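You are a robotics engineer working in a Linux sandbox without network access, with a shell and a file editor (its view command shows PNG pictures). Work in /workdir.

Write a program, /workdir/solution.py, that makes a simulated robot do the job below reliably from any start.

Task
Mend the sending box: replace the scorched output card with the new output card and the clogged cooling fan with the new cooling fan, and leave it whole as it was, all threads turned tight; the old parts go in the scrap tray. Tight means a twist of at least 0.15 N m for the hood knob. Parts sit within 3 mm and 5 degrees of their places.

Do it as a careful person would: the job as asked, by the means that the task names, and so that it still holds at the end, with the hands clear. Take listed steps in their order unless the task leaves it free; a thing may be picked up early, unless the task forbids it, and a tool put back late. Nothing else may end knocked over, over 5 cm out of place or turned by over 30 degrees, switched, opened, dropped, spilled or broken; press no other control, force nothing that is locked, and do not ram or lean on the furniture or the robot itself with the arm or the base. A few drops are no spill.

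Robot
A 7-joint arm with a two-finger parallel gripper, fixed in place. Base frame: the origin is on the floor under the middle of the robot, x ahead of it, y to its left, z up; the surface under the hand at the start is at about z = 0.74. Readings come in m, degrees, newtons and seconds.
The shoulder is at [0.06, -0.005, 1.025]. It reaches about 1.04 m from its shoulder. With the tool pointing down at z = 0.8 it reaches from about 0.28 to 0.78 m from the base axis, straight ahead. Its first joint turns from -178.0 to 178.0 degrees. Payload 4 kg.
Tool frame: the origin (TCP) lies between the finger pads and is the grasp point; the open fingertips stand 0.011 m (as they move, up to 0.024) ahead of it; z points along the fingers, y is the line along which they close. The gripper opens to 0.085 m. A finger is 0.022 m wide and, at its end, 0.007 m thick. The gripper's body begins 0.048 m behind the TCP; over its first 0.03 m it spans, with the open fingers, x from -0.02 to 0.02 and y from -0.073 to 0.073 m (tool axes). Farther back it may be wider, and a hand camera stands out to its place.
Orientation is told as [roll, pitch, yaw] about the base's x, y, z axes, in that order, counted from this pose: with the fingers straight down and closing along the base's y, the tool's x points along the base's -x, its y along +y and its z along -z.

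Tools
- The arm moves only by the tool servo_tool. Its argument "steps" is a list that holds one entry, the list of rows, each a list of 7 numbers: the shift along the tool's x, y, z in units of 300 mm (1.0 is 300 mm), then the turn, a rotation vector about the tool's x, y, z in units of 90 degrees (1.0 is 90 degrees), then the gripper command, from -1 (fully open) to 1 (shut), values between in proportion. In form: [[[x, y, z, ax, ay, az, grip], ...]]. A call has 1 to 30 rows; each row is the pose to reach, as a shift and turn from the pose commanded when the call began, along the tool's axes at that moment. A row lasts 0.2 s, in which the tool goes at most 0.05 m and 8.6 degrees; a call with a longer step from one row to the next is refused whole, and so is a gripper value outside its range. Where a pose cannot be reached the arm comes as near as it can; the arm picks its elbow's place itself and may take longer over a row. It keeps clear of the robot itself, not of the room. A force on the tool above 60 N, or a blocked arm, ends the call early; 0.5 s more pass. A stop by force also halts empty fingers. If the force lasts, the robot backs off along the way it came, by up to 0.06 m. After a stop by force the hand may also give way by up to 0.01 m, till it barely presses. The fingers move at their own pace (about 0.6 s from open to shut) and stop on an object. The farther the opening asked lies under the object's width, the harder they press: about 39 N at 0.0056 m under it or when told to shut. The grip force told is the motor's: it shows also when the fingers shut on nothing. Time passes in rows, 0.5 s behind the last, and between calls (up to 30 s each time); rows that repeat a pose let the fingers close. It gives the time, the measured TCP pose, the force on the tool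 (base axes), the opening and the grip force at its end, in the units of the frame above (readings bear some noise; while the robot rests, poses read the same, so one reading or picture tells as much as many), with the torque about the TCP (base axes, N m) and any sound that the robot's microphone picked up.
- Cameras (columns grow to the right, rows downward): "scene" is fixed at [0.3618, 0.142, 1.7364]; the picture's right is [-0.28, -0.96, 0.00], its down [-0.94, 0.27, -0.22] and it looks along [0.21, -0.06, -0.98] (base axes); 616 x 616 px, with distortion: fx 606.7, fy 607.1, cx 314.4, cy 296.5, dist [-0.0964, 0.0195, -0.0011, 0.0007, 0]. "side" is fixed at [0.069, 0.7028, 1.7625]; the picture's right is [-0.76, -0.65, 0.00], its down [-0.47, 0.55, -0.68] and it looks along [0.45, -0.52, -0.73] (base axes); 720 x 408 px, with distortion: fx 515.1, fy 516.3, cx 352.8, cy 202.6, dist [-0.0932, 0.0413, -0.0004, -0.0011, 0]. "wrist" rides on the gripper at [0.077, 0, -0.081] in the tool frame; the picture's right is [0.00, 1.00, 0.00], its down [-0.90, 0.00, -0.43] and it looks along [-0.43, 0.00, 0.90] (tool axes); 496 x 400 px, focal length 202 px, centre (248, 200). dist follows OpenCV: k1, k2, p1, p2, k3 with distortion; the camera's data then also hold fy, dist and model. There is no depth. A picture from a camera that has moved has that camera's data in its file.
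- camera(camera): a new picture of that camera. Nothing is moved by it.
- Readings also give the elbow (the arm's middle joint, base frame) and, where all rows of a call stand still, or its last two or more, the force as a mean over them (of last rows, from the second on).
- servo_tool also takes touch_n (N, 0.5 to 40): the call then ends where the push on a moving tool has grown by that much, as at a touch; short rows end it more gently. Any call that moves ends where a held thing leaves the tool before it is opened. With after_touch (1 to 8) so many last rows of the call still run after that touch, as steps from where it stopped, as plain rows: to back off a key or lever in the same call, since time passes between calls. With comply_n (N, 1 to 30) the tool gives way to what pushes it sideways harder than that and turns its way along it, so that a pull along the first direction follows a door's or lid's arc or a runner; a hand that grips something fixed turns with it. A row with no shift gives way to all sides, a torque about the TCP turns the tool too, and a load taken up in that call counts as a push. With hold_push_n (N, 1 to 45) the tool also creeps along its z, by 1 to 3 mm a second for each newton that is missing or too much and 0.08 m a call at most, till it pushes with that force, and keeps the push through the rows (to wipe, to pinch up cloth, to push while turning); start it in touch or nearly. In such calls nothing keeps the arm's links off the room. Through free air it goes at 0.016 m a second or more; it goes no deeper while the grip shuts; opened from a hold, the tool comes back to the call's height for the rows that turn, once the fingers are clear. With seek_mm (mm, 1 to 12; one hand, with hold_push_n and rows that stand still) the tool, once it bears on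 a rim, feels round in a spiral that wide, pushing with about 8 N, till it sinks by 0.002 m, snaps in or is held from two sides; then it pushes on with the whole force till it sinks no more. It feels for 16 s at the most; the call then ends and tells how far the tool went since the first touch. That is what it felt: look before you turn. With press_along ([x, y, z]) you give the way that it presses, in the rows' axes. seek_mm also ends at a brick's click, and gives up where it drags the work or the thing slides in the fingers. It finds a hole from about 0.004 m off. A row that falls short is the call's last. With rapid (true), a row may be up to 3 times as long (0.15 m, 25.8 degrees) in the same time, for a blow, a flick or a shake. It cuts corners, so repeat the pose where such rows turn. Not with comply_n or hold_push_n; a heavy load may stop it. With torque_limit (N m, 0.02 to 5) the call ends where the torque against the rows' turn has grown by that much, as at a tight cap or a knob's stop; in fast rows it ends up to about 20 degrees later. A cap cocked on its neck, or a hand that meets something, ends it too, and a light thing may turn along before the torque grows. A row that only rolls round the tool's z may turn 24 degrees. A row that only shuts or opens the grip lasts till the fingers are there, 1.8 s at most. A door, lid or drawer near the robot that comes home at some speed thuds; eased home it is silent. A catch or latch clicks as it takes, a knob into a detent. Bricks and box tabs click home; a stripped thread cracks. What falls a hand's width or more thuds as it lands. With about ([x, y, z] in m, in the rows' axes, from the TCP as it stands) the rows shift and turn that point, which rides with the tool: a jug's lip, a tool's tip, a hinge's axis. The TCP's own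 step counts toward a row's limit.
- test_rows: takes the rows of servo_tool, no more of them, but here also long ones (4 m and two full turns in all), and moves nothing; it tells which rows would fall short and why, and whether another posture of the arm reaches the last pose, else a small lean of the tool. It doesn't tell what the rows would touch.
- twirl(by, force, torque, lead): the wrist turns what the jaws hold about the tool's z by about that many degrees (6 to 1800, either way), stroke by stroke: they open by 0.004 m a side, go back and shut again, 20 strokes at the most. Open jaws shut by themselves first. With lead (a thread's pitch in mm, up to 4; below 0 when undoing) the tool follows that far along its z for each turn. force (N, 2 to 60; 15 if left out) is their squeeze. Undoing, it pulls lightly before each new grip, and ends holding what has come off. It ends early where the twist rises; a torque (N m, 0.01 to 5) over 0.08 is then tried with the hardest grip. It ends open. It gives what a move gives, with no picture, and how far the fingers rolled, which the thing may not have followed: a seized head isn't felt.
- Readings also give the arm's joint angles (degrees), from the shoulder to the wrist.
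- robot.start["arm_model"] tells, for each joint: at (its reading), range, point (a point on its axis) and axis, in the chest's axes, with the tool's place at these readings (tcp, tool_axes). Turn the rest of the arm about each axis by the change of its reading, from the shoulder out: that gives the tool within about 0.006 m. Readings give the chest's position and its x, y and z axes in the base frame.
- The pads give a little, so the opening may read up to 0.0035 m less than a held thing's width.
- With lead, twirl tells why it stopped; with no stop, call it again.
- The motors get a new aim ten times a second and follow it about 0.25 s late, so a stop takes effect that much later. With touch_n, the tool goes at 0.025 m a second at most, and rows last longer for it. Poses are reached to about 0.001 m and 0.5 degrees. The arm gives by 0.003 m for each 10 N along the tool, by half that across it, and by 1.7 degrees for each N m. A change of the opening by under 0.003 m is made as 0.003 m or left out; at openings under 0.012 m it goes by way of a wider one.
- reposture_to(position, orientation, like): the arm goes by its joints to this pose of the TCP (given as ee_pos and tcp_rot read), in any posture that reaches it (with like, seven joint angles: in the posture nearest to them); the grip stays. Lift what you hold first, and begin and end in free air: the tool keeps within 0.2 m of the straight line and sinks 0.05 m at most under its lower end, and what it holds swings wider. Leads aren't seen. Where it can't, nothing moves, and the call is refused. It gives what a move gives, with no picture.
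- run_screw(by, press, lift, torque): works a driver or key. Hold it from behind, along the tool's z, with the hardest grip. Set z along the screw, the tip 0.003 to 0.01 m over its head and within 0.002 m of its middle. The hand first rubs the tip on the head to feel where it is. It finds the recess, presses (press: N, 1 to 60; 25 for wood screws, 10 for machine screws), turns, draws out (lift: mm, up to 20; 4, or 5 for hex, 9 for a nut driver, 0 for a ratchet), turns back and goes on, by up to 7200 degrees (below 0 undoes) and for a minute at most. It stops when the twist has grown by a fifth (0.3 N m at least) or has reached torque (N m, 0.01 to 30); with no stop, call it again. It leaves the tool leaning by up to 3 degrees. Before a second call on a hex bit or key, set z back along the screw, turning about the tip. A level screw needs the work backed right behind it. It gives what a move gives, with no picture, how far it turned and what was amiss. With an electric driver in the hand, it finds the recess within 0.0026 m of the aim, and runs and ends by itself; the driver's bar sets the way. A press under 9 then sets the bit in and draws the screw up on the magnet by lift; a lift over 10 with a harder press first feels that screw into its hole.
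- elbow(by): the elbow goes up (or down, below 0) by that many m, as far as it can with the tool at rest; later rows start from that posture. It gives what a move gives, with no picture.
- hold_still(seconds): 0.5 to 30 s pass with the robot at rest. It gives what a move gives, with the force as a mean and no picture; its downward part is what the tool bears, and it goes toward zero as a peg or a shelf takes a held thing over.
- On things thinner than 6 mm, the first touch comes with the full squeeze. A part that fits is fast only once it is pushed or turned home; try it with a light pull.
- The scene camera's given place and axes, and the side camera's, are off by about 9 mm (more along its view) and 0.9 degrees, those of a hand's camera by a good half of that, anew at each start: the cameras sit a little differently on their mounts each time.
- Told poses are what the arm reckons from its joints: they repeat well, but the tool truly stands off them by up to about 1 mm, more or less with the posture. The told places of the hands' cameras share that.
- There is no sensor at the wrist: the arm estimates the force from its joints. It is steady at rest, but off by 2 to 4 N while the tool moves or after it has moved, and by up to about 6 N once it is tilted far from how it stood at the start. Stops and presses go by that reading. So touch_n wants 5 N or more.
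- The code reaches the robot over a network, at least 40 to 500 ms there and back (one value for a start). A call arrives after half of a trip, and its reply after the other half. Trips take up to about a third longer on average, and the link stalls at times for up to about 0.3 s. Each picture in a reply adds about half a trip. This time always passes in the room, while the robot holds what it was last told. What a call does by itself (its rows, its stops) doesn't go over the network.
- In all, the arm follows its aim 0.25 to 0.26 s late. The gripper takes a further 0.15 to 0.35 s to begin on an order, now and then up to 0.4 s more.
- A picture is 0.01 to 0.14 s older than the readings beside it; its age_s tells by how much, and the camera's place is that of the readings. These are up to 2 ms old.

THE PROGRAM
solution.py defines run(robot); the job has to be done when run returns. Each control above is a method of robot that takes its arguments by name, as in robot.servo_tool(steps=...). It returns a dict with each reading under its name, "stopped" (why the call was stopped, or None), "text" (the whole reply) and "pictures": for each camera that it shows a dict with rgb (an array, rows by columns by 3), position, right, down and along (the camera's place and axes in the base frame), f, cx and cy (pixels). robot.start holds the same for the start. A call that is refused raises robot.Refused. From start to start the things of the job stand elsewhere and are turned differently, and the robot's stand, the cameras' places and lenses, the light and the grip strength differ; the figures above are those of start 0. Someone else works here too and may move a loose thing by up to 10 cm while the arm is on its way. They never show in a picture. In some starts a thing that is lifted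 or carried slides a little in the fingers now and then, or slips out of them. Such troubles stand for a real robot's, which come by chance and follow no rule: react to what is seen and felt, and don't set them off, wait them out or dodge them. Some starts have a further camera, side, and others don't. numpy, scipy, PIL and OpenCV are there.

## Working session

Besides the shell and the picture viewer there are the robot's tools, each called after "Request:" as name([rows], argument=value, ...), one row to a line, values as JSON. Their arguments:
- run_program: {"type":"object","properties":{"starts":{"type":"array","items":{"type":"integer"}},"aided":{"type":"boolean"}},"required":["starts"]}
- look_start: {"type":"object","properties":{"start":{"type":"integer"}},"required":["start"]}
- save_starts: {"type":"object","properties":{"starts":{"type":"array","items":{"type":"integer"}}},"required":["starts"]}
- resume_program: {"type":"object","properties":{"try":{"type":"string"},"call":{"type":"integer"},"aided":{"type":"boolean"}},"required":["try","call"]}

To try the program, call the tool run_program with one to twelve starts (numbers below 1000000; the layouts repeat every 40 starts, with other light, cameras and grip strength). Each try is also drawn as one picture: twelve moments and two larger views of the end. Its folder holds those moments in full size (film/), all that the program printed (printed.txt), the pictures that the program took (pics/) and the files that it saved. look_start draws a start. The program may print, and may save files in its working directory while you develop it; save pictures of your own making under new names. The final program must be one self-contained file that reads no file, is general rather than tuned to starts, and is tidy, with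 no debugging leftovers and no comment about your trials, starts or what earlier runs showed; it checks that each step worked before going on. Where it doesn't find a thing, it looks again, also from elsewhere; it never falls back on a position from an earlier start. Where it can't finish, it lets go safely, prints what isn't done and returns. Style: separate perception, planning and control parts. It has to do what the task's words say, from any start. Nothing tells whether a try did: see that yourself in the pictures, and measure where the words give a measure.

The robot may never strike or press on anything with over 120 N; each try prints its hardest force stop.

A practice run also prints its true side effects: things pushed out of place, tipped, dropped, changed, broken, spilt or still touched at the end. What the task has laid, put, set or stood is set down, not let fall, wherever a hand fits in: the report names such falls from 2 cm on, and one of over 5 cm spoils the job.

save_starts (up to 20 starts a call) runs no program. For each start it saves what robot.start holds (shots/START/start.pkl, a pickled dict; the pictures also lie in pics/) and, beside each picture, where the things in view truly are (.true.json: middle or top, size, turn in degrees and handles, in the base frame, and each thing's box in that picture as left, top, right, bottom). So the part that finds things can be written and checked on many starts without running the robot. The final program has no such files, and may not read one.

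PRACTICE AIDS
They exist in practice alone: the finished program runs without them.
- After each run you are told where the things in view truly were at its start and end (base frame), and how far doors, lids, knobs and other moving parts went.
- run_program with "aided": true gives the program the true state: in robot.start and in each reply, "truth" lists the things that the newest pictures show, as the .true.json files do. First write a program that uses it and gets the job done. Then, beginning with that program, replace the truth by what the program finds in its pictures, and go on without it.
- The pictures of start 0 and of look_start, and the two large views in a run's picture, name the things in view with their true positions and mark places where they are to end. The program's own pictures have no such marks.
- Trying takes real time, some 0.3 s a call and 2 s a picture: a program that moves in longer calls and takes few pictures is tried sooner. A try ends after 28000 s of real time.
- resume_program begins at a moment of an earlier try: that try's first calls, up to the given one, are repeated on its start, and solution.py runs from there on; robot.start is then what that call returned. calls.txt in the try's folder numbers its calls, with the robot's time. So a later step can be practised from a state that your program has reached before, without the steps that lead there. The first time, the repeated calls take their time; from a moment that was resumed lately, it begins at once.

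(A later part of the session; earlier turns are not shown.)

```bash
cd /workdir && cat src/55_hand.py
```

```text
class Hand:
    """Moves about over the bench, takes things and sets them down."""

    def __init__(self, arm, reach, bench):
        self.arm, self.reach, self.bench = arm, reach, bench
        self.thing = None       # what is held
        self.held = None        # its pose in the tool frame
        self.grip = None        # the grip that the fingers are in, until they are drawn off

    def _points(self, opening):
        """Points in the tool frame all over the hand, as it is and at this opening, and over its load."""
        widths = {int(np.clip(round(1000 * width), 0, 85)) for width in (self.arm.reply["width"], opening)}
        points = [hand_points(width)[::2] for width in widths]
        if self.thing:
            points += [self.held.to_world(part.skin(0.006)) for part in self.thing.kind.shape]
        return np.vstack(points)

    def go(self, goal, opening=FULL_OPENING, clear=False):
        """Take the tool to a pose, raised till it is clear if so asked, by a route that is clear of everything."""
        arm = self.arm
        self.unwind()
        points = self._points(arm.reply["width"] if self.thing else opening)
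        goal = self.reach.nearest(goal)
        if clear:
            goal = raised_clear(self.bench, self.reach, goal, points)
        if not self.thing:
            arm.opening = opening
        arm.travel(plan_route(self.bench, self.reach, arm.aim, goal, points, 0.025 if self.thing else 0.04, arm.roll))

    def slide(self, goal, step):
        """Take the tool straight to a pose, or as near as is in reach."""
        self.arm.travel([self.reach.nearest(pose) for pose in self.arm.line_to(goal, step)])

    def unwind(self):
        """Take up the usual posture if the arm is turned far from it, bent back at the wrist or at a joint's end."""
        arm, reach, joints = self.arm, self.reach, self.arm.reply["joint angles"]
        bearing = reach.bearing(arm.pose.p)
        if abs(wrap(joints[0] - bearing)) > 75 or joints[5] < 0 or "at its end" in arm.reply["text"]:
            high = reach.nearest(arm.aim.at_height(max(arm.aim.p[2], self.bench.level + 0.28)))
            arm.follow([reach.nearest(pose) for pose in arm.line_to(high, 0.02)])
            arm.reposture(reach.shoulder + 0.42 * toward(bearing) + UP * 0.05, bearing)

    def lift(self, height, step=0.004):
        self.slide(self.arm.aim.raised(height), step)

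    def close_in(self, thing, grip):
        """From above, bring the open fingers round a thing."""
        arm, tool, self.grip = self.arm, thing.pose @ grip.tool, grip
        self.slide(tool.ahead(-0.03), 0.01)
        if arm.feel(tool, step=0.004, force=8) and arm.pose.gap(tool)[0] > 0.002:
            raise Trouble(f"the fingers met something on their way to the {thing.name}")
        arm.move(tool)

    def close_on(self, thing, pose):
        """Shut the fingers on a thing at this pose; the pads centre it and square it to the closing line."""
        self.bench.lose(thing, pose)
        if not self.arm.close_on(self.grip.width):
            raise Trouble(f"the fingers did not close on the {thing.name}")
        miss = self.arm.pose.inverse() @ pose @ self.grip.tool
        square = turn(np.degrees(np.cross(miss.R[:, 1], (0, 1, 0))))
        self.thing, self.held = thing, Pose(miss.p * (1, 0, 1), square @ miss.R) @ self.grip.tool.inverse()

    def tool_for(self, pose):
        """The tool's pose that puts the held thing at this pose."""
        return pose @ self.held.inverse()

    def height_over(self, pose):
        return (self.arm.pose @ self.held).p[2] - pose.p[2]

    def best_of(self, goals):
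        """The best of the goals for the present grip, as (dislike, pose); None if none will do."""
        return plan_set_down(self.bench, self.reach, self.thing, self.grip._replace(tool=self.held.inverse()), goals)

    def choose(self, goals):
        choice = self.best_of(goals)
        if choice is None:
            raise Trouble(f"the {self.thing.name} sits too awkwardly in the fingers")
        return choice[1]

    def lower(self, goal):
        """Lower the held thing until it bears on something. Returns whether that was about at the goal."""
        self.go(self.tool_for(goal.raised(0.035)))
        if self.arm.feel(self.tool_for(goal.raised(-0.016))) and self.height_over(goal) < 0.018:
            return True
        self.lift(0.03)
        return False

    def lower_as_held(self, spot):
        """With the fingers straight down, lower the held thing over a spot until it or they touch."""
        tool = hand_pose(spot, yaw_and_lean(self.arm.aim)[0])
        tool = tool.raised(self._points(self.grip.width)[:, 2].max())
        self.go(tool.raised(0.035))
        self.arm.feel(tool.raised(-0.016))

    def let_go(self, seat=None):
        """Open the fingers and draw them off; the thing stays where it is, or in this seat of the box."""
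        arm = self.arm
        arm.set_opening(self.grip.opening)
        if seat:
            self.bench.seat(self.thing, seat)
        elif self.thing:
            self.thing.pose = arm.pose @ self.held
        self.thing = self.grip = None
        self.slide(arm.aim.ahead(-APPROACH), 0.008)

    def note_drop(self):
        if self.thing:
            self.bench.lose(self.thing, self.arm.pose @ self.held)
            self.thing = None


def nearest_alike(pose, former, turns):
    """Of the poses that look the same, the one that is turned least from the former."""
    return min((pose @ Pose(R=symmetry) for symmetry in turns), key=lambda other: other.gap(former)[1])


class Lookout:
    """Takes the hand's camera round and keeps what is believed about the bench up to date."""

    def __init__(self, hand):
        self.hand, self.arm, self.reach, self.bench = hand, hand.arm, hand.reach, hand.bench
        self.survey = []        # pictures of the whole work area
        self.views = {}         # for each loose thing: its last sighting and the pictures of it

    def look_from(self, poses):
        pictures = []
        if self.arm.aim.gap(poses[-1])[1] < self.arm.aim.gap(poses[0])[1]:
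            poses = poses[::-1]
        for pose in poses:
            self.hand.go(pose, clear=True)
            pictures.append(self.arm.look())
        self.review(pictures)
        return pictures

    def overview(self, shift=(0.0, 0.0)):
        """Pictures of the whole work area from high up."""
        front = self.bench.front
        stations = ((-0.13, 0.17, 150), (-0.07, 0.02, 215), (-0.13, -0.20, 160))
        return self.look_from([hand_pose(front.to_world((x + shift[0], y + shift[1], 0.27)), front.yaw + yaw)
                               for x, y, yaw in stations])

    def _load(self, picture):
        """The held thing as a cover in a picture."""
        return [(self.hand.thing.kind.shape, picture.tool @ self.hand.held)] if self.hand.thing else []

    # ---- the box

    def discover_box(self, cameras):
        """Find the closed box, and by it the bench's level and the hand camera's true place."""
        arm, reach, bench = self.arm, self.reach, self.bench
        anywhere, doubt, sighting = disc(vec(0.55, 0, bench.level), 0.55, CLOSED_BOX.grain), (8, 8, 8, 1, 1, 6), None
        for camera in cameras:
            if not believable(sighting):
                sighting = likeliest(search(CLOSED_BOX, [arm.look(camera)], anywhere, doubt=doubt))
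        if not believable(sighting):
            bearing = wrap(reach.bearing(arm.pose.p) + 40, 120)
            self.hand.go(hand_pose(reach.shoulder + 0.4 * toward(bearing) + UP * 0.05, bearing + 180))
            raise Trouble("the box is not in sight")
        centre = bench.under(sighting.pose).p
        bearing = reach.bearing(centre)
        swings = (-120, -40, 40, 120) if arm.roll < 0 else (120, 40, -40, -120)
        poses = view_poses(reach, centre, swings, 0.18)
        poses += [hand_pose(centre + UP * 0.17, bearing + 180 + swings[-1] * 0.75, lean_toward(bearing + side, 24))
                  for side in (-75, 75)]
        pictures = [self.look_from([pose])[0] for pose in poses]
        sighting = likeliest(search(CLOSED_BOX, pictures[:1], disc(centre, 0.14, CLOSED_BOX.grain), doubt=doubt))
        if not believable(sighting):
            raise Trouble("the box is not where it seemed to be")
        mount, fit = calibrate(pictures, bench.under(sighting.pose))
        if fit.support < 0.75:
            raise Trouble("the views of the box do not agree")
        arm.mount, bench.level, self.survey = mount, fit.pose.p[2], pictures[:4]
        bench.front = standing(fit.pose.p, bearing + wrap(fit.pose.yaw - bearing, 180))
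        bench.place_box(bench.front)
        bench.seat(bench.hood, HOOD_SEAT)
        bench.seat(bench.knob, KNOB_SEAT)

    def measure_box(self, pictures):
        """Bring the box's pose up to date. Returns whether it was near where it was believed."""
        bench = self.bench
        shape, covers = BOX_SHAPE, [(thing.kind.shape, thing.pose) for thing in bench.seats]
        if bench.hood in bench.seats:
            shape, covers = [part for part in CLOSED_SHAPE if part.colour != "yellow"], []
        fit = fit_pose(pictures, shape, bench.box.pose, (3, 3, 0.3, 0.1, 0.1, 2), (8, 4, 2, 2),
                       covers + self._load(pictures[-1]))
        if fit.support > 0.6:
            bench.place_box(bench.under(fit.pose))
        return fit.support > 0.6

    def find_box(self):
        """Look for the box where it was, and round about if it has been moved. Returns the pictures."""
        bench = self.bench
        kind, turns = (CLOSED_BOX, HALF_TURNS) if bench.hood in bench.seats else (BOX, [UPRIGHT])
        for height in (0.17, 0.26):
            pictures = self.look_from(view_poses(self.reach, bench.box.pose.p, height=height))
            if self.measure_box(pictures):
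                return pictures
            sighting = likeliest(search(kind, pictures, disc(bench.box.pose.p, 0.15, kind.grain)))
            if believable(sighting):
                bench.place_box(nearest_alike(bench.under(sighting.pose), bench.box.pose, turns))
                if self.measure_box(pictures):
                    return pictures
        raise Trouble("the box is not to be seen")

    def check_seated(self, thing):
        """Look whether a part that was fitted is in its place. Returns how much too high it seems to sit."""
        pictures = self.find_box()
        sighting = Evidence(pictures, thing.kind.shape[:1], self.bench.solids([thing])).sighting(
            thing.pose, (2, 2, 3, 2, 2, 2), thing.kind.grain)
        least = 0.35 if thing.kind is NEW_CARD else 0.7     # a card in its slot shows little of its outline
        if sighting.support < least or sighting.support > 0.7 and sighting.pose.gap(thing.pose)[0] > 0.004:
            self.bench.lose(thing, thing.pose)
            raise Trouble(f"the {thing.name} does not sit in its place")
        return sighting.pose.p[2] - thing.pose.p[2]

    # ---- loose things

    def sightings(self, thing, pictures, centre, radius, guesses=()):
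        """Sightings of a thing within a radius: resting on the bench and, given guesses, in any other attitude."""
        bench, kind = self.bench, thing.kind
        others = bench.solids([thing])
        found = search(kind, pictures, bench.ground(centre, radius, kind.grain), others)
        if guesses and kind.holds:
            ground, heights = bench.ground(centre, radius, 2 * kind.grain), np.arange(0.004, 0.11, 2 * kind.grain)
            places = np.vstack([ground + UP * height for height in heights])
            found += search_tumbled(kind, pictures, places, bench.level - 0.001, others, guesses)
        return [sighting for sighting in found if bench.on_bench(sighting.pose.p[None])[0]]

    def accept(self, thing, sighting, pictures):
        """Believe a sighting; a thing that looks alike both ways round keeps the way it had."""
        bench, former = self.bench, thing.pose or thing.last
        thing.pose, self.views[thing] = sighting.pose, (sighting, pictures)
        if thing is bench.hood:
            thing.pose = nearest_alike(thing.pose, former, HALF_TURNS)
        if thing is bench.knob:
            thing.pose = knob_the_right_way(pictures, thing.pose)
        if sighting.shape is CARD_OVER_HOLDER:
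            bench.holder.pose = bench.under(thing.pose)

    def take_stock(self):
        """Look over the work area for the bench's edges and for the things that stand upright round the box."""
        bench, front = self.bench, self.bench.front
        self.survey += self.overview()
        edges = [bench_edge(self.survey, front.p, front.yaw + side + np.arange(-3, 4)) for side in (90, 180)]
        bench.edges = [edge for edge in edges if edge]
        for thing in (bench.tray, bench.puller, bench.new_card, bench.new_fan):
            ground = bench.ground(front.p, 0.42, thing.kind.grain, margin=0.033)
            sighting = likeliest(search(thing.kind, self.survey, ground, bench.solids([thing]), thing.kind.rests[:1]))
            if believable(sighting):
                self.accept(thing, sighting, self.survey)

    def review(self, pictures):
        """Follow the hood and the tray where the pictures show that they were moved. Returns whether one was."""
        bench, moved = self.bench, False
        for thing in (bench.hood, bench.tray):
            if thing.pose is None or thing in bench.seats:
                continue
            fit = fit_pose(pictures, thing.kind.rests[0].shape, thing.pose, np.ones(6), (3, 2),
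                           bench.solids([thing]) + self._load(pictures[-1]))
            if fit.count > 40 and fit.support < 0.3:
                sighting = likeliest(self.sightings(thing, pictures, thing.pose.p, 0.13))
                if merit(sighting) > 1.3:
                    self.accept(thing, sighting, pictures)
                    moved = True
        return moved

    def inspect(self, thing, pose, earlier=(), lenience=0.0):
        """Look closely at where a thing may be, from all round unless it plainly rests there. Returns whether it is there."""
        scale = 1.5 if thing.kind.shape[0].half.max() > 0.05 else 1.0
        pictures = self.look_from(close_views(self.reach, thing.kind, pose, 0.10 * scale))
        sighting = likeliest(self.sightings(thing, pictures, pose.p, 0.03))
        if earlier or merit(sighting) < 1.4 or thing is self.bench.knob and sighting.pose.tilt > 20:
            pictures += [*earlier, *self.look_from(view_poses(self.reach, pose.p, ALL_ROUND, 0.11 * scale, 0.09 * scale))]
            sighting = likeliest(self.sightings(thing, pictures, pose.p, 0.03, guesses=[pose]))
        if believable(sighting, lenience):
            self.accept(thing, sighting, pictures)
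        return believable(sighting, lenience)

    def find(self, thing):
        """Look closely at a loose thing; if it is not where it was believed, look round there, then all over."""
        bench = self.bench
        if thing.pose is not None:
            if self.inspect(thing, thing.pose):
                return
            bench.lose(thing, thing.pose)
        for sweep, shift in enumerate(([None] if thing.last else []) + [(0, 0), (0.05, 0.07), (-0.04, -0.07)]):
            if shift is None:
                centre, radius = bench.under(thing.last).p, 0.22
                pictures = self.look_from(view_poses(self.reach, centre, ALL_ROUND, 0.28 if thing is bench.hood else 0.17))
            else:
                centre, radius, pictures = bench.front.p, 0.5, self.overview(shift)
            if bench.hood.pose is not None:
                self.measure_box(pictures)
            for pose in leads(self.sightings(thing, pictures, centre, radius, guesses=[thing.last or bench.front]), 3):
                if self.inspect(thing, pose, pictures, 0.04 * sweep):
                    return
        raise GiveUp(f"the {thing.name} is not to be found")

    def locate(self, thing):
        if thing in self.bench.seats:
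            self.find_box()
        else:
            self.find(thing)

    def confirm(self, thing):
        """One more look from where the hand is. Returns whether the thing and those round it are as believed."""
        former, picture = thing.pose, self.arm.look()
        if self.review([picture]):
            return False
        if thing in self.bench.seats:
            seen = self.measure_box([picture])
            thing.pose = nearest_alike(thing.pose, former, thing.kind.turns)
            return seen
        sighting, views = self.views[thing]
        others = self.bench.solids([thing]) + self._load(picture)
        alone, jointly = (fit_pose(pictures, sighting.shape, former, np.minimum(sighting.doubt, 1), (3, 2, 2), others,
                                   lookalikes(others, sighting.shape[0].colour))
                          for pictures in ([picture], [*views, picture]))
        seen = alone.support > 0.5 or alone.count < 8
        if seen:
            thing.pose = jointly.pose
        return seen

    # ---- the held thing

    def check_grip(self, picture, widely=False):
        """Refit how the held thing sits in the fingers. Returns whether the picture shows that well."""
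        hand = self.hand
        fit = pose_in_hand(hand.thing.kind, picture, hand.held, self.bench.solids(), widely)
        sure = fit.count >= 12 and fit.support > (0.55 if widely else 0.8 if hand.thing.kind is NEW_FAN else 0.72)
        if sure:
            hand.held = fit.pose
        return sure

    def measure_grip(self, spot):
        """Hold the thing over a spot of bare bench to see how it sits in the fingers."""
        self.hand.go(hand_pose(spot + UP * 0.09, yaw_and_lean(self.arm.aim)[0]))
        return self.check_grip(self.arm.look(), widely=True)
```

```bash
cd /workdir && cat src/60_job.py; cat tmp/dbg.py; cat tmp/x_inject.py tmp/x_lose.py; cat tmp/s.sh
```

```text
# ======================================================================
# The job
# ======================================================================

class Job:
    """The steps of the repair. Each begins with an empty hand and may be begun again after a Trouble."""

    TIGHT = 0.3     # N m
    ATTEMPTS = 6

    def __init__(self, robot):
        self.robot, self.arm, self.reach, self.bench = robot, Arm(robot), Reach(robot.start), Bench()
        self.hand = Hand(self.arm, self.reach, self.bench)
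        self.lookout = Lookout(self.hand)
        self.slot = None        # the seat of the scorched card
        bench = self.bench
        self.steps = [("find the box", lambda: self.lookout.discover_box(sorted(robot.start["pictures"]))),
                      ("find the tray and the spare parts", self.find_parts),
                      ("take off the hood knob", self.take_off_knob),
                      ("take off the hood", self.take_off_hood),
                      ("tell the scorched card from the sound one", self.inspect_inside),
                      ("put the scorched card in the scrap tray", lambda: self.scrap(bench.old_card)),
                      ("fit the new card", lambda: self.fit_part(bench.new_card, self.slot, self.push_card_home)),
                      ("put the clogged fan in the scrap tray", lambda: self.scrap(bench.old_fan)),
                      ("fit the new fan", lambda: self.fit_part(bench.new_fan, FAN_SOCKET, self.sink_fan)),
                      ("put the hood back", self.fit_hood),
                      ("screw the hood knob on tight", self.fit_knob)]

    def work(self):
        while self.steps:
            self.persist(*self.steps[0])
            self.steps.pop(0)

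    def persist(self, name, step):
        for _ in range(self.ATTEMPTS):
            try:
                self.empty_hand()
                return step()
            except Trouble as trouble:
                print(f"{name}: {trouble}")
                if isinstance(trouble, Dropped):
                    self.hand.note_drop()
        raise GiveUp(f"could not {name}")

    def finish(self):
        """Set down what is still held and draw the hand clear."""
        self.persist("draw the hand clear", lambda: self.hand.go(self.arm.aim.at_height(self.bench.level + 0.28)))

    # ---- taking things and putting them by

    def free_spots(self, thing):
        """Free places for a thing: the hood in front of the tray, others in front of the box."""
        bench, front = self.bench, self.bench.front
        wish = front.to_world((-0.13, -0.02, 0))
        if thing is bench.hood:
            wish = bench.under(bench.tray.pose).p - 0.16 * front.R[:, 0]
        spots = free_spots(bench, self.reach, thing, self.lookout.survey, wish)
        if not spots:
            raise GiveUp(f"there is no free place for the {thing.name}")
        return spots

    def parking(self, thing, spots=4):
        yaws = np.arange(0, 360, 180 if thing is self.bench.hood else 45)
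        return lays_on(thing, self.free_spots(thing)[:spots], self.bench.front.yaw + yaws)

    def park(self, goals):
        """Set the held thing down on the bench. Returns the goal that it took."""
        goal = self.hand.choose(goals)
        if not self.hand.lower(goal):
            self.bench.blocked.append(goal.p)
            raise Trouble(f"the place for the {self.hand.thing.name} is not free")
        self.hand.let_go()
        return goal

    def empty_hand(self, goals=None):
        """Set down what is held, at one of the goals or parking places if the grip allows, and free the fingers."""
        hand = self.hand
        if hand.thing:
            goals = goals or self.parking(hand.thing)
            if hand.best_of(goals):
                return self.park(goals)
            hand.lower_as_held(self.free_spots(hand.thing)[0][1])
        if hand.grip:
            hand.let_go()

    def reach_for(self, thing, move):
        """Bring the open fingers round a thing, with a last look on the way."""
        thing.pose = move.pose
        self.hand.go((move.pose @ move.grip.tool).ahead(-APPROACH), move.grip.opening)
        if not self.lookout.confirm(thing):
            raise Trouble(f"the {thing.name} or something near it is no longer where it was")
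        self.hand.close_in(thing, move.grip)

    def take(self, thing, move):
        self.reach_for(thing, move)
        self.hand.close_on(thing, thing.pose)
        self.hand.lift(0.028, 0.003)

    def pick_up(self, thing, goals, firmly=False):
        """Take a thing just seen such that it can go to one of the goals, setting it down on the way if need be."""
        bench, reach = self.bench, self.reach
        for _ in range(4):
            move = plan_move(bench, reach, thing, thing.pose, goals, firmly)
            if move:
                return self.take(thing, move)
            stations = rate_stations(bench, reach, thing, self.parking(thing, spots=1), goals, firmly)
            move = plan_move(bench, reach, thing, thing.pose, stations) or plan_rescue(bench, reach, thing)
            if move is None:
                break
            self.take(thing, move)
            if not firmly and self.hand.best_of(goals):
                return
            self.empty_hand(stations)
            self.lookout.find(thing)
        raise Trouble(f"there is no way to grip the {thing.name}")

    def put_aside(self, thing):
        """See to it that a thing stands free on the bench."""
        for _ in range(3):
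            self.lookout.locate(thing)
            if thing not in self.bench.seats and self.bench.stands_free(thing):
                return
            self.pick_up(thing, self.parking(thing))
            if self.park(self.parking(thing)).tilt < 3:
                return
        raise Trouble(f"the {thing.name} does not stand upright")

    # ---- opening the box

    def find_parts(self):
        self.lookout.take_stock()
        for thing in (self.bench.tray, self.bench.new_card, self.bench.new_fan):
            if thing.pose is None:
                self.lookout.find(thing)

    def take_off_knob(self):
        hand, arm, bench, knob = self.hand, self.arm, self.bench, self.bench.knob
        if knob not in bench.seats:
            return self.put_aside(knob)
        if not self.lookout.confirm(knob):
            self.lookout.find_box()
        move = plan_move(bench, self.reach, knob, knob.pose, [(0, knob.pose)], firmly=True)
        if move is None:
            raise GiveUp("the hood knob is out of reach")
        self.reach_for(knob, move)
        for _ in range(8):
            arm.twirl(by=-1800, lead=-1.0)
            if arm.stopped:
                break
        if "still held" not in arm.stopped:
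            if "nothing" in arm.stopped:
                bench.lose(knob, knob.pose)
            raise Trouble("the knob has not come off into the fingers: " + arm.stopped)
        hand.close_on(knob, arm.pose @ move.grip.tool.inverse())
        hand.lift(0.025)
        self.park(self.parking(knob))

    def take_off_hood(self):
        self.put_aside(self.bench.hood)

    def inspect_inside(self):
        bench = self.bench
        pictures = self.lookout.look_from(view_poses(self.reach, bench.box.pose.to_world((0.03, 0, 0)), (-25, 25), 0.15))
        sighting = likeliest(search(BOX, pictures, disc(bench.box.pose.p, 0.12, BOX.grain),
                                    guesses=[bench.box.pose @ Pose(R=turned) for turned in HALF_TURNS]))
        if not believable(sighting):
            raise Trouble("the open box is not to be seen")
        if sighting.pose.gap(bench.box.pose)[1] > 90:
            bench.hood.pose = bench.hood.pose @ Pose(R=about_z(180))
        bench.place_box(bench.under(sighting.pose))
        blueness = [card_blueness(pictures, bench.box.pose @ slot) for slot in CARD_SLOTS]
        if not abs(blueness[0] - blueness[1]) > 0.2:
            raise Trouble("the two cards look alike")
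        self.slot, other = (CARD_SLOTS[i] for i in np.argsort(blueness))
        for thing, seat in ((bench.old_card, self.slot), (bench.sound_card, other), (bench.old_fan, FAN_SOCKET)):
            bench.seat(thing, seat)

    # ---- swapping the parts

    def scrap(self, thing):
        hand, lookout, bench = self.hand, self.lookout, self.bench
        lookout.locate(thing)
        if bench.in_tray(thing.pose.p):
            return
        self.pick_up(thing, tray_places(bench, thing))
        hand.go(hand.tool_for(hand.choose(tray_places(bench, thing))), clear=True)
        if not lookout.confirm(bench.tray):
            lookout.find(bench.tray)
        if not hand.lower(hand.choose(tray_places(bench, thing))):
            lookout.find(bench.tray)
            raise Trouble(f"the {thing.name} did not come down on the tray's floor")
        hand.let_go()
        lookout.find(thing)
        if not bench.in_tray(thing.pose.p):
            raise Trouble(f"the {thing.name} has not stayed in the tray")

    def seat_goals(self, seat, turns):
        return [(0, self.bench.box.pose @ seat @ Pose(R=turned)) for turned in turns]

    def fetch(self, thing, seat, turns):
        """Take a thing for fitting. Returns its seat, turned as suits the grip."""
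        self.lookout.find(thing)
        self.pick_up(thing, self.seat_goals(seat, turns), firmly=True)
        return self.bench.box.pose.inverse() @ self.hand.choose(self.seat_goals(seat, turns))

    def over(self, seat, height):
        """The tool's pose that holds the thing so high over a seat."""
        return self.hand.tool_for((self.bench.box.pose @ seat).raised(height))

    def height_over(self, seat):
        return self.hand.height_over(self.bench.box.pose @ seat)

    def hover(self, seat, height):
        """Bring the held thing over its seat and measure the box from there. Returns the picture."""
        for _ in range(2):
            if self.arm.aim.gap(self.over(seat, height))[0] < 0.04:
                self.hand.slide(self.over(seat, height), 0.006)
            else:
                self.hand.go(self.over(seat, height))
            picture = self.arm.look()
            if self.lookout.measure_box([picture]):
                return picture
            self.lookout.find_box()
        raise Trouble("the box does not show well from over it")

    def fit_part(self, thing, seat, insert):
        hand, lookout = self.hand, self.lookout
        if thing in self.bench.seats:
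            return lookout.check_seated(thing)
        seat = self.fetch(thing, seat, HALF_TURNS)
        for attempt in range(4):
            if attempt or not lookout.check_grip(self.hover(seat, 0.045)):
                lookout.measure_grip(self.free_spots(thing)[0][1])
                hand.choose(self.seat_goals(seat, [UPRIGHT]))
            self.hover(seat, 0.02)
            hand.slide(self.over(seat, 0.017), 0.004)
            if insert(seat):
                hand.let_go(seat)
                return lookout.check_seated(thing)
            print(f"The {thing.name} did not go in.")
            hand.lift(0.025, 0.003)
        raise Trouble(f"the {thing.name} does not go in with this grip")

    def push_card_home(self, seat):
        arm = self.arm
        arm.feel(self.over(seat, -0.004), 0.001)
        if self.height_over(seat) > 0.0065 and self.hand.grip.width < 0.01:
            arm.seek(push=20)
        return arm.heard("snap") or self.height_over(seat) < 0.011 and arm.press(40, "snap")

    def sink_fan(self, seat):
        self.arm.feel(self.over(seat, -0.008))
        if self.height_over(seat) > 0.005:
            self.arm.seek(push=8)
        return self.height_over(seat) < 0.005

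    # ---- closing the box

    def fit_hood(self):
        hand, arm, bench = self.hand, self.arm, self.bench
        if bench.hood in bench.seats:
            return self.lookout.check_seated(bench.hood)
        if bench.hood.pose is not None:
            self.lookout.find_box()
        seat = self.fetch(bench.hood, HOOD_SEAT, [UPRIGHT])
        hand.go(self.over(seat, 0.105))
        for _ in range(2):
            self.lookout.check_grip(arm.look(), widely=True)
            hand.slide(self.over(seat, 0.105), 0.01)
            arm.feel(self.over(seat, -0.006), 0.004, force=8)
            if 0.003 < self.height_over(seat) < 0.03:
                arm.seek(push=10)
            if abs(self.height_over(seat)) < 0.003:
                hand.let_go(seat)
                return self.lookout.check_seated(bench.hood)
            hand.lift(0.105 - self.height_over(seat), 0.008)
        raise Trouble("the hood did not go down over the post")

    def start_knob(self, seat):
        """Slide the held knob onto the post. A touch on the hood's bar tells how high it sits in the fingers."""
        hand, arm = self.hand, self.arm
        beside = seat.shifted(vec(0, 0.032, 0))
        hand.slide(self.over(beside, 0.022), 0.008)
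        if not arm.feel(self.over(beside, -0.008), 0.001, force=5):
            return False
        hand.held = arm.pose.inverse() @ (arm.pose @ hand.held).raised(-self.height_over(seat))
        hand.slide(self.over(beside, 0.016), 0.004)
        self.lookout.check_grip(self.hover(seat, 0.016))
        hand.slide(self.over(seat, 0.014), 0.004)
        arm.feel(self.over(seat, 0.0), 0.001, force=5)
        if self.height_over(seat) > 0.0068:
            arm.seek(push=8)
        return 0.003 < self.height_over(seat) < 0.007

    def fit_knob(self):
        hand, arm, bench, knob = self.hand, self.arm, self.bench, self.bench.knob
        if knob in bench.seats:
            self.take_off_knob()
        seat = self.fetch(knob, KNOB_SEAT, KNOB.turns[::3])
        self.hover(seat, 0.03)
        if not self.start_knob(seat):
            hand.lift(0.02)
            raise Trouble("the knob did not slide onto the post")
        hand.thing, tight = None, 0
        bench.seat(knob, seat)
        for _ in range(8):
            arm.twirl(by=1800, lead=1.0, torque=self.TIGHT)
            tight += "rose to the torque" in arm.stopped
            if tight == 2 or "nothing" in arm.stopped:
                break
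        hand.let_go()
        if self.lookout.check_seated(knob) > 0.002 or not tight:
            raise Trouble("the knob is not down tight")


def run(robot):
    job = Job(robot)
    try:
        job.work()
    except (GiveUp, robot.Refused) as reason:
        print(f"Giving up: {reason}. Not done: " + "; ".join(name for name, _ in job.steps) + ".")
    else:
        print("The box is mended.")
    try:
        job.finish()
    except (GiveUp, robot.Refused) as reason:
        print(f"Giving up: {reason}.")


# ---------------- debug footer (development only) ----------------
import pickle as _pickle, builtins as _b, time as _time, traceback as _tb, sys as _sys
_f = open('log.txt', 'a')
np.set_printoptions(precision=2, suppress=True, linewidth=200)
def _log(*a): _b.print(*a, file=_f, flush=True)
def print(*a): _log('PRINT', *a); _b.print('[c%d]' % _S['calls'], *a)
_S = {'calls': 0, 'pics': 0, 'job': None, 'truth': None}
def _where():
    f = _sys._getframe(2); names = []
    while f and f.f_code.co_name not in ('work', 'run', '_run'):
        if f.f_code.co_name not in ('follow', 'travel', 'slide', 'persist', '<lambda>', '<listcomp>', 'call', 'wrapped', 'look'): names.append(f.f_code.co_name)
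        f = f.f_back
    return '>'.join(names[::-1])
class _Proxy:
    def __init__(s, r): s._r = r; s.start = dict(r.start); s.Refused = r.Refused
    def __getattr__(s, name):
        fn = getattr(s._r, name)
        def call(**kw):
            o = fn(**kw); _S['calls'] += 1
            if o.get('truth'): _S['truth'] = o['truth']
            if name == 'camera':
                _S['pics'] += 1
                _log('c%d PIC %d %s' % (_S['calls'], _S['pics'], _where()))
            elif 'ee_pos' in o:
                extra = [l for l in o['text'].split('\n') if not l.startswith(('chest', 'elbow', 'joint', 'time_s', 'ee_pos', 'tcp_rot', 'ft_force', 'torque', 'width', 'grip_force', 'mean force'))]
                q = o['joint angles']; extra = [l.replace('the force on the tool changed by as much as was asked', 'TOUCH').split('; the commanded')[0] for l in extra]
                _log('c%d t%.0f' % (_S['calls'], o['time_s']), _where(), o['ee_pos'], o['tcp_rot'], 'F', o['ft_force'], 'w', o['width'], o['grip_force'], 'q', q[2], q[5], q[6], ' | '.join(extra)[:170])
            return o
        return call
def _P(p): return 'None' if p is None else '%s y%.1f t%.1f' % ((p.p * 1e3).round(1), p.yaw, p.tilt)
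def _wrap(name, show):
    fn = globals()[name]
    def wrapped(*a, **k):
        t = _time.time(); r = fn(*a, **k)
        if not (name == 'plan_move' and _sys._getframe(1).f_code.co_name in ('rate_stations', '<listcomp>')): _log('   ', name, show(r, *a), '%.1fs' % (_time.time() - t))
        return r
    globals()[name] = wrapped
def _kind(k): return [n for n, v in globals().items() if v is k and n.isupper()][0]
def _show_s(r, k, *a):
    r = likeliest(r); return _kind(k) + (' None' if r is None else ' %s score %.2f supp %.2f' % (_P(r.pose), r.score, r.support))
_wrap('search', _show_s)
_wrap('calibrate', lambda r, *a: '%s supp %.2f' % (r[1].x, r[1].support))
_wrap('pose_in_hand', lambda r, k, p, h, *a: '%s %s moved %s rot %s supp %.2f n %d spread %s' % (_kind(k), (r.pose.p * 1e3).round(1), (r.pose.p - h.p) * 1e3, rotvec(r.pose.R @ h.R.T), r.support, r.count, r.spread[[0, 2, 4]]))
_wrap('plan_move', lambda r, b, re, t, *a: t.name + (' None' if r is None else ' w %.0f/%.0f dislike %.0f yaw %.0f lean %s' % (r.grip.width*1e3, r.grip.opening*1e3, r.dislike, *yaw_and_lean(r.pose @ r.grip.tool))))
_wrap('plan_rescue', lambda r, b, re, t, *a: t.name + (' None' if r is None else ' w %.0f/%.0f dislike %.0f yaw %.0f lean %s' % (r.grip.width*1e3, r.grip.opening*1e3, r.dislike, *yaw_and_lean(r.pose @ r.grip.tool))))
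_wrap('search_tumbled', _show_s)
_ho = Hand.height_over
def _height_over(self, pose):
    r = _ho(self, pose); s = (r and round(r * 1e3, 1), _S['calls'])
    if s != _S.get('ho'): _log('    height_over', s[0], 'off', pose.to_local((self.arm.pose @ self.held).p)[:2] * 1e3)
    _S['ho'] = s; return r
Hand.height_over = _height_over
_wrap('bench_edge', lambda r, p, c, *a: 'None' if r is None else '%.0f at %.3f' % (heading(r[0]), r[1] - r[0] @ c))
_wrap('card_blueness', lambda r, *a: '%.2f' % r)
_fit_pose = fit_pose
def fit_pose(*a, **k):
    r = _fit_pose(*a, **k); who = _sys._getframe(1).f_code.co_name
    if who == 'sighting': who = _sys._getframe(2).f_code.co_name
    if who == 'review' and (r.count < 40 or r.support > .5): return r
    if who not in ('search', 'search_tumbled', '<listcomp>', '<genexpr>') or _sys._getframe(2).f_code.co_name == 'confirm': _log('    fit', who, _P(r.pose), 'x', r.x, 'supp %.2f n %d' % (r.support, r.count))
    return r
_pic_init = Picture.__init__
def _picture_init(self, data, tool=None, mount=None, opening=None):
    _pic_init(self, data, tool, mount, opening); t = lambda p: p and (p.p, p.R); self._data = dict(data)
    _pickle.dump({'data': dict(data), 'tool': t(tool), 'mount': t(mount), 'opening': opening, 'truth': _S['truth']}, open('p%03d.pkl' % _S['pics'], 'wb'))
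Picture.__init__ = _picture_init
_init = Job.__init__
def _job_init(self, robot): _S['job'] = self; _init(self, robot)
Job.__init__ = _job_init
def _t(p): return p and (p.p, p.R)
def _state(job):
    b, h = job.bench, job.hand; N = {id(v): k for k, v in vars(b).items() if isinstance(v, Thing)}
    return dict(start=job.robot.start, mount=_t(job.arm.mount), level=b.level, front=_t(b.front), edges=b.edges, steps=len(job.steps), opening=job.arm.opening,
                poses={k: _t(getattr(b, k).pose) for k in N.values()}, seats={N[id(t)]: _t(p) for t, p in b.seats.items()},
                slot=job.slot and CARD_SLOTS.index(job.slot), overview=[(p._data, _t(p.tool), p.opening) for p in job.lookout.survey])
def _restore(job, s, now):
    b = job.bench; P = lambda t: t and Pose(*t)
    job.arm.mount, b.level, b.front, b.edges, job.arm.opening = P(s['mount']), s['level'], P(s['front']), s['edges'], s['opening']
    for k, t in s['poses'].items(): getattr(b, k).pose = P(t)
    b.seats = {getattr(b, k): P(t) for k, t in s['seats'].items()}
    job.slot = None if s['slot'] is None else CARD_SLOTS[s['slot']]
    job.lookout.survey = [Picture(d, P(t), job.arm.mount, o) for d, t, o in s['overview']]
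    if b.tray.pose: job.lookout.views[b.tray] = (Sighting(b.tray.pose, TRAY.rests[0].shape, RESTING, 1, 1), job.lookout.survey)
    job.steps = job.steps[-s['steps']:]
    if 'ee_pos' not in now: now = job.robot.hold_still(seconds=0.5)
    job.arm._read(now); job.arm._forget_aim()
class _Steps(list):
    def pop(s, i):
        r = list.pop(s, i); _log('=== done', r[0], 'c%d' % _S['calls'])
        _pickle.dump(_state(_S['job']), open('state_c%d.pkl' % _S['calls'], 'wb')); return r
_RESUME = None; _HOOK = None
_work = Job.work
def _job_work(self):
    if _RESUME: _restore(self, _S['state'], _S['now'])
    self.steps = _Steps(self.steps)
    if _HOOK: return _HOOK(self)
    _work(self)
Job.work = _job_work
_run = run
def run(robot):
    proxy = _Proxy(robot)
    if _RESUME:
        _S['state'] = _pickle.load(open(_RESUME, 'rb')); _S['now'] = robot.start; proxy.start = _S['state']['start']
    try: _run(proxy)
    except Exception: _log(_tb.format_exc()); _b.print(_tb.format_exc()[-700:])

# ---- dev only: let things fall on the way, to practise the recovery
_DROP = globals().get('_DROP', {})   # step name fragment -> probability
_rng = None; _done = set(); _follow = Arm.follow
def _drop_follow(self, poses, **options):
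    global _rng
    job = _S['job']
    if _rng is None: _rng = np.random.default_rng(int(abs(job.robot.start['ee_pos'][1]) * 1e4) + globals().get('_SEED', 0))
    name = job.steps[0][0] if job.steps else ''
    f = _sys._getframe(2)
    if self.holding and job.hand.thing and not options and f.f_code.co_name == 'go' and name not in _done and len(poses) > 6:
        _done.add(name)
        if _rng.random() < max([p for k, p in _DROP.items() if k in name] + [0]):
            n = int(_rng.integers(1, len(poses)))
            _follow(self, poses[:n]); w = self.holding
            self.opening, self.holding = w + 0.008, None
            _log('INJECT drop', job.hand.thing.name, n, len(poses), _P(self.aim @ job.hand.held))
            _follow(self, [self.aim] * 4); self.opening = 0.0; _follow(self, poses[n:n + 1] + poses[n:n + 1])
            self._forget_aim()
            raise Dropped('injected drop of ' + job.hand.thing.name)
    return _follow(self, poses, **options)
Arm.follow = _drop_follow

def _HOOK(job):
    b = job.bench
    if _LOSE:
        t = getattr(b, _LOSE[0]); b.lose(t, Pose(_LOSE[1], t.pose.R))
    for _ in range(_NSTEPS):
        if not job.steps: break
        job.persist(*job.steps[0]); job.steps.pop(0)
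#!/bin/sh
/workdir/tmp/lg.sh $1 $2 $3 ${4:-200} | grep -v "close_in\|genexpr\|PIC\|measure_box\|lift\|let_go" | sed 's/_job_work>_HOOK>//; s/fit_[a-z]*>fetch>pick_up>//; s/>_drop_follow//; s/ t[0-9]* / /; s/close_on>close_on>set_opening/close/; s/take>reach_for>//; s/empty_hand>park>//; s/ [0-9.]*s$//; s/stopped in row [0-9]*: //'
```

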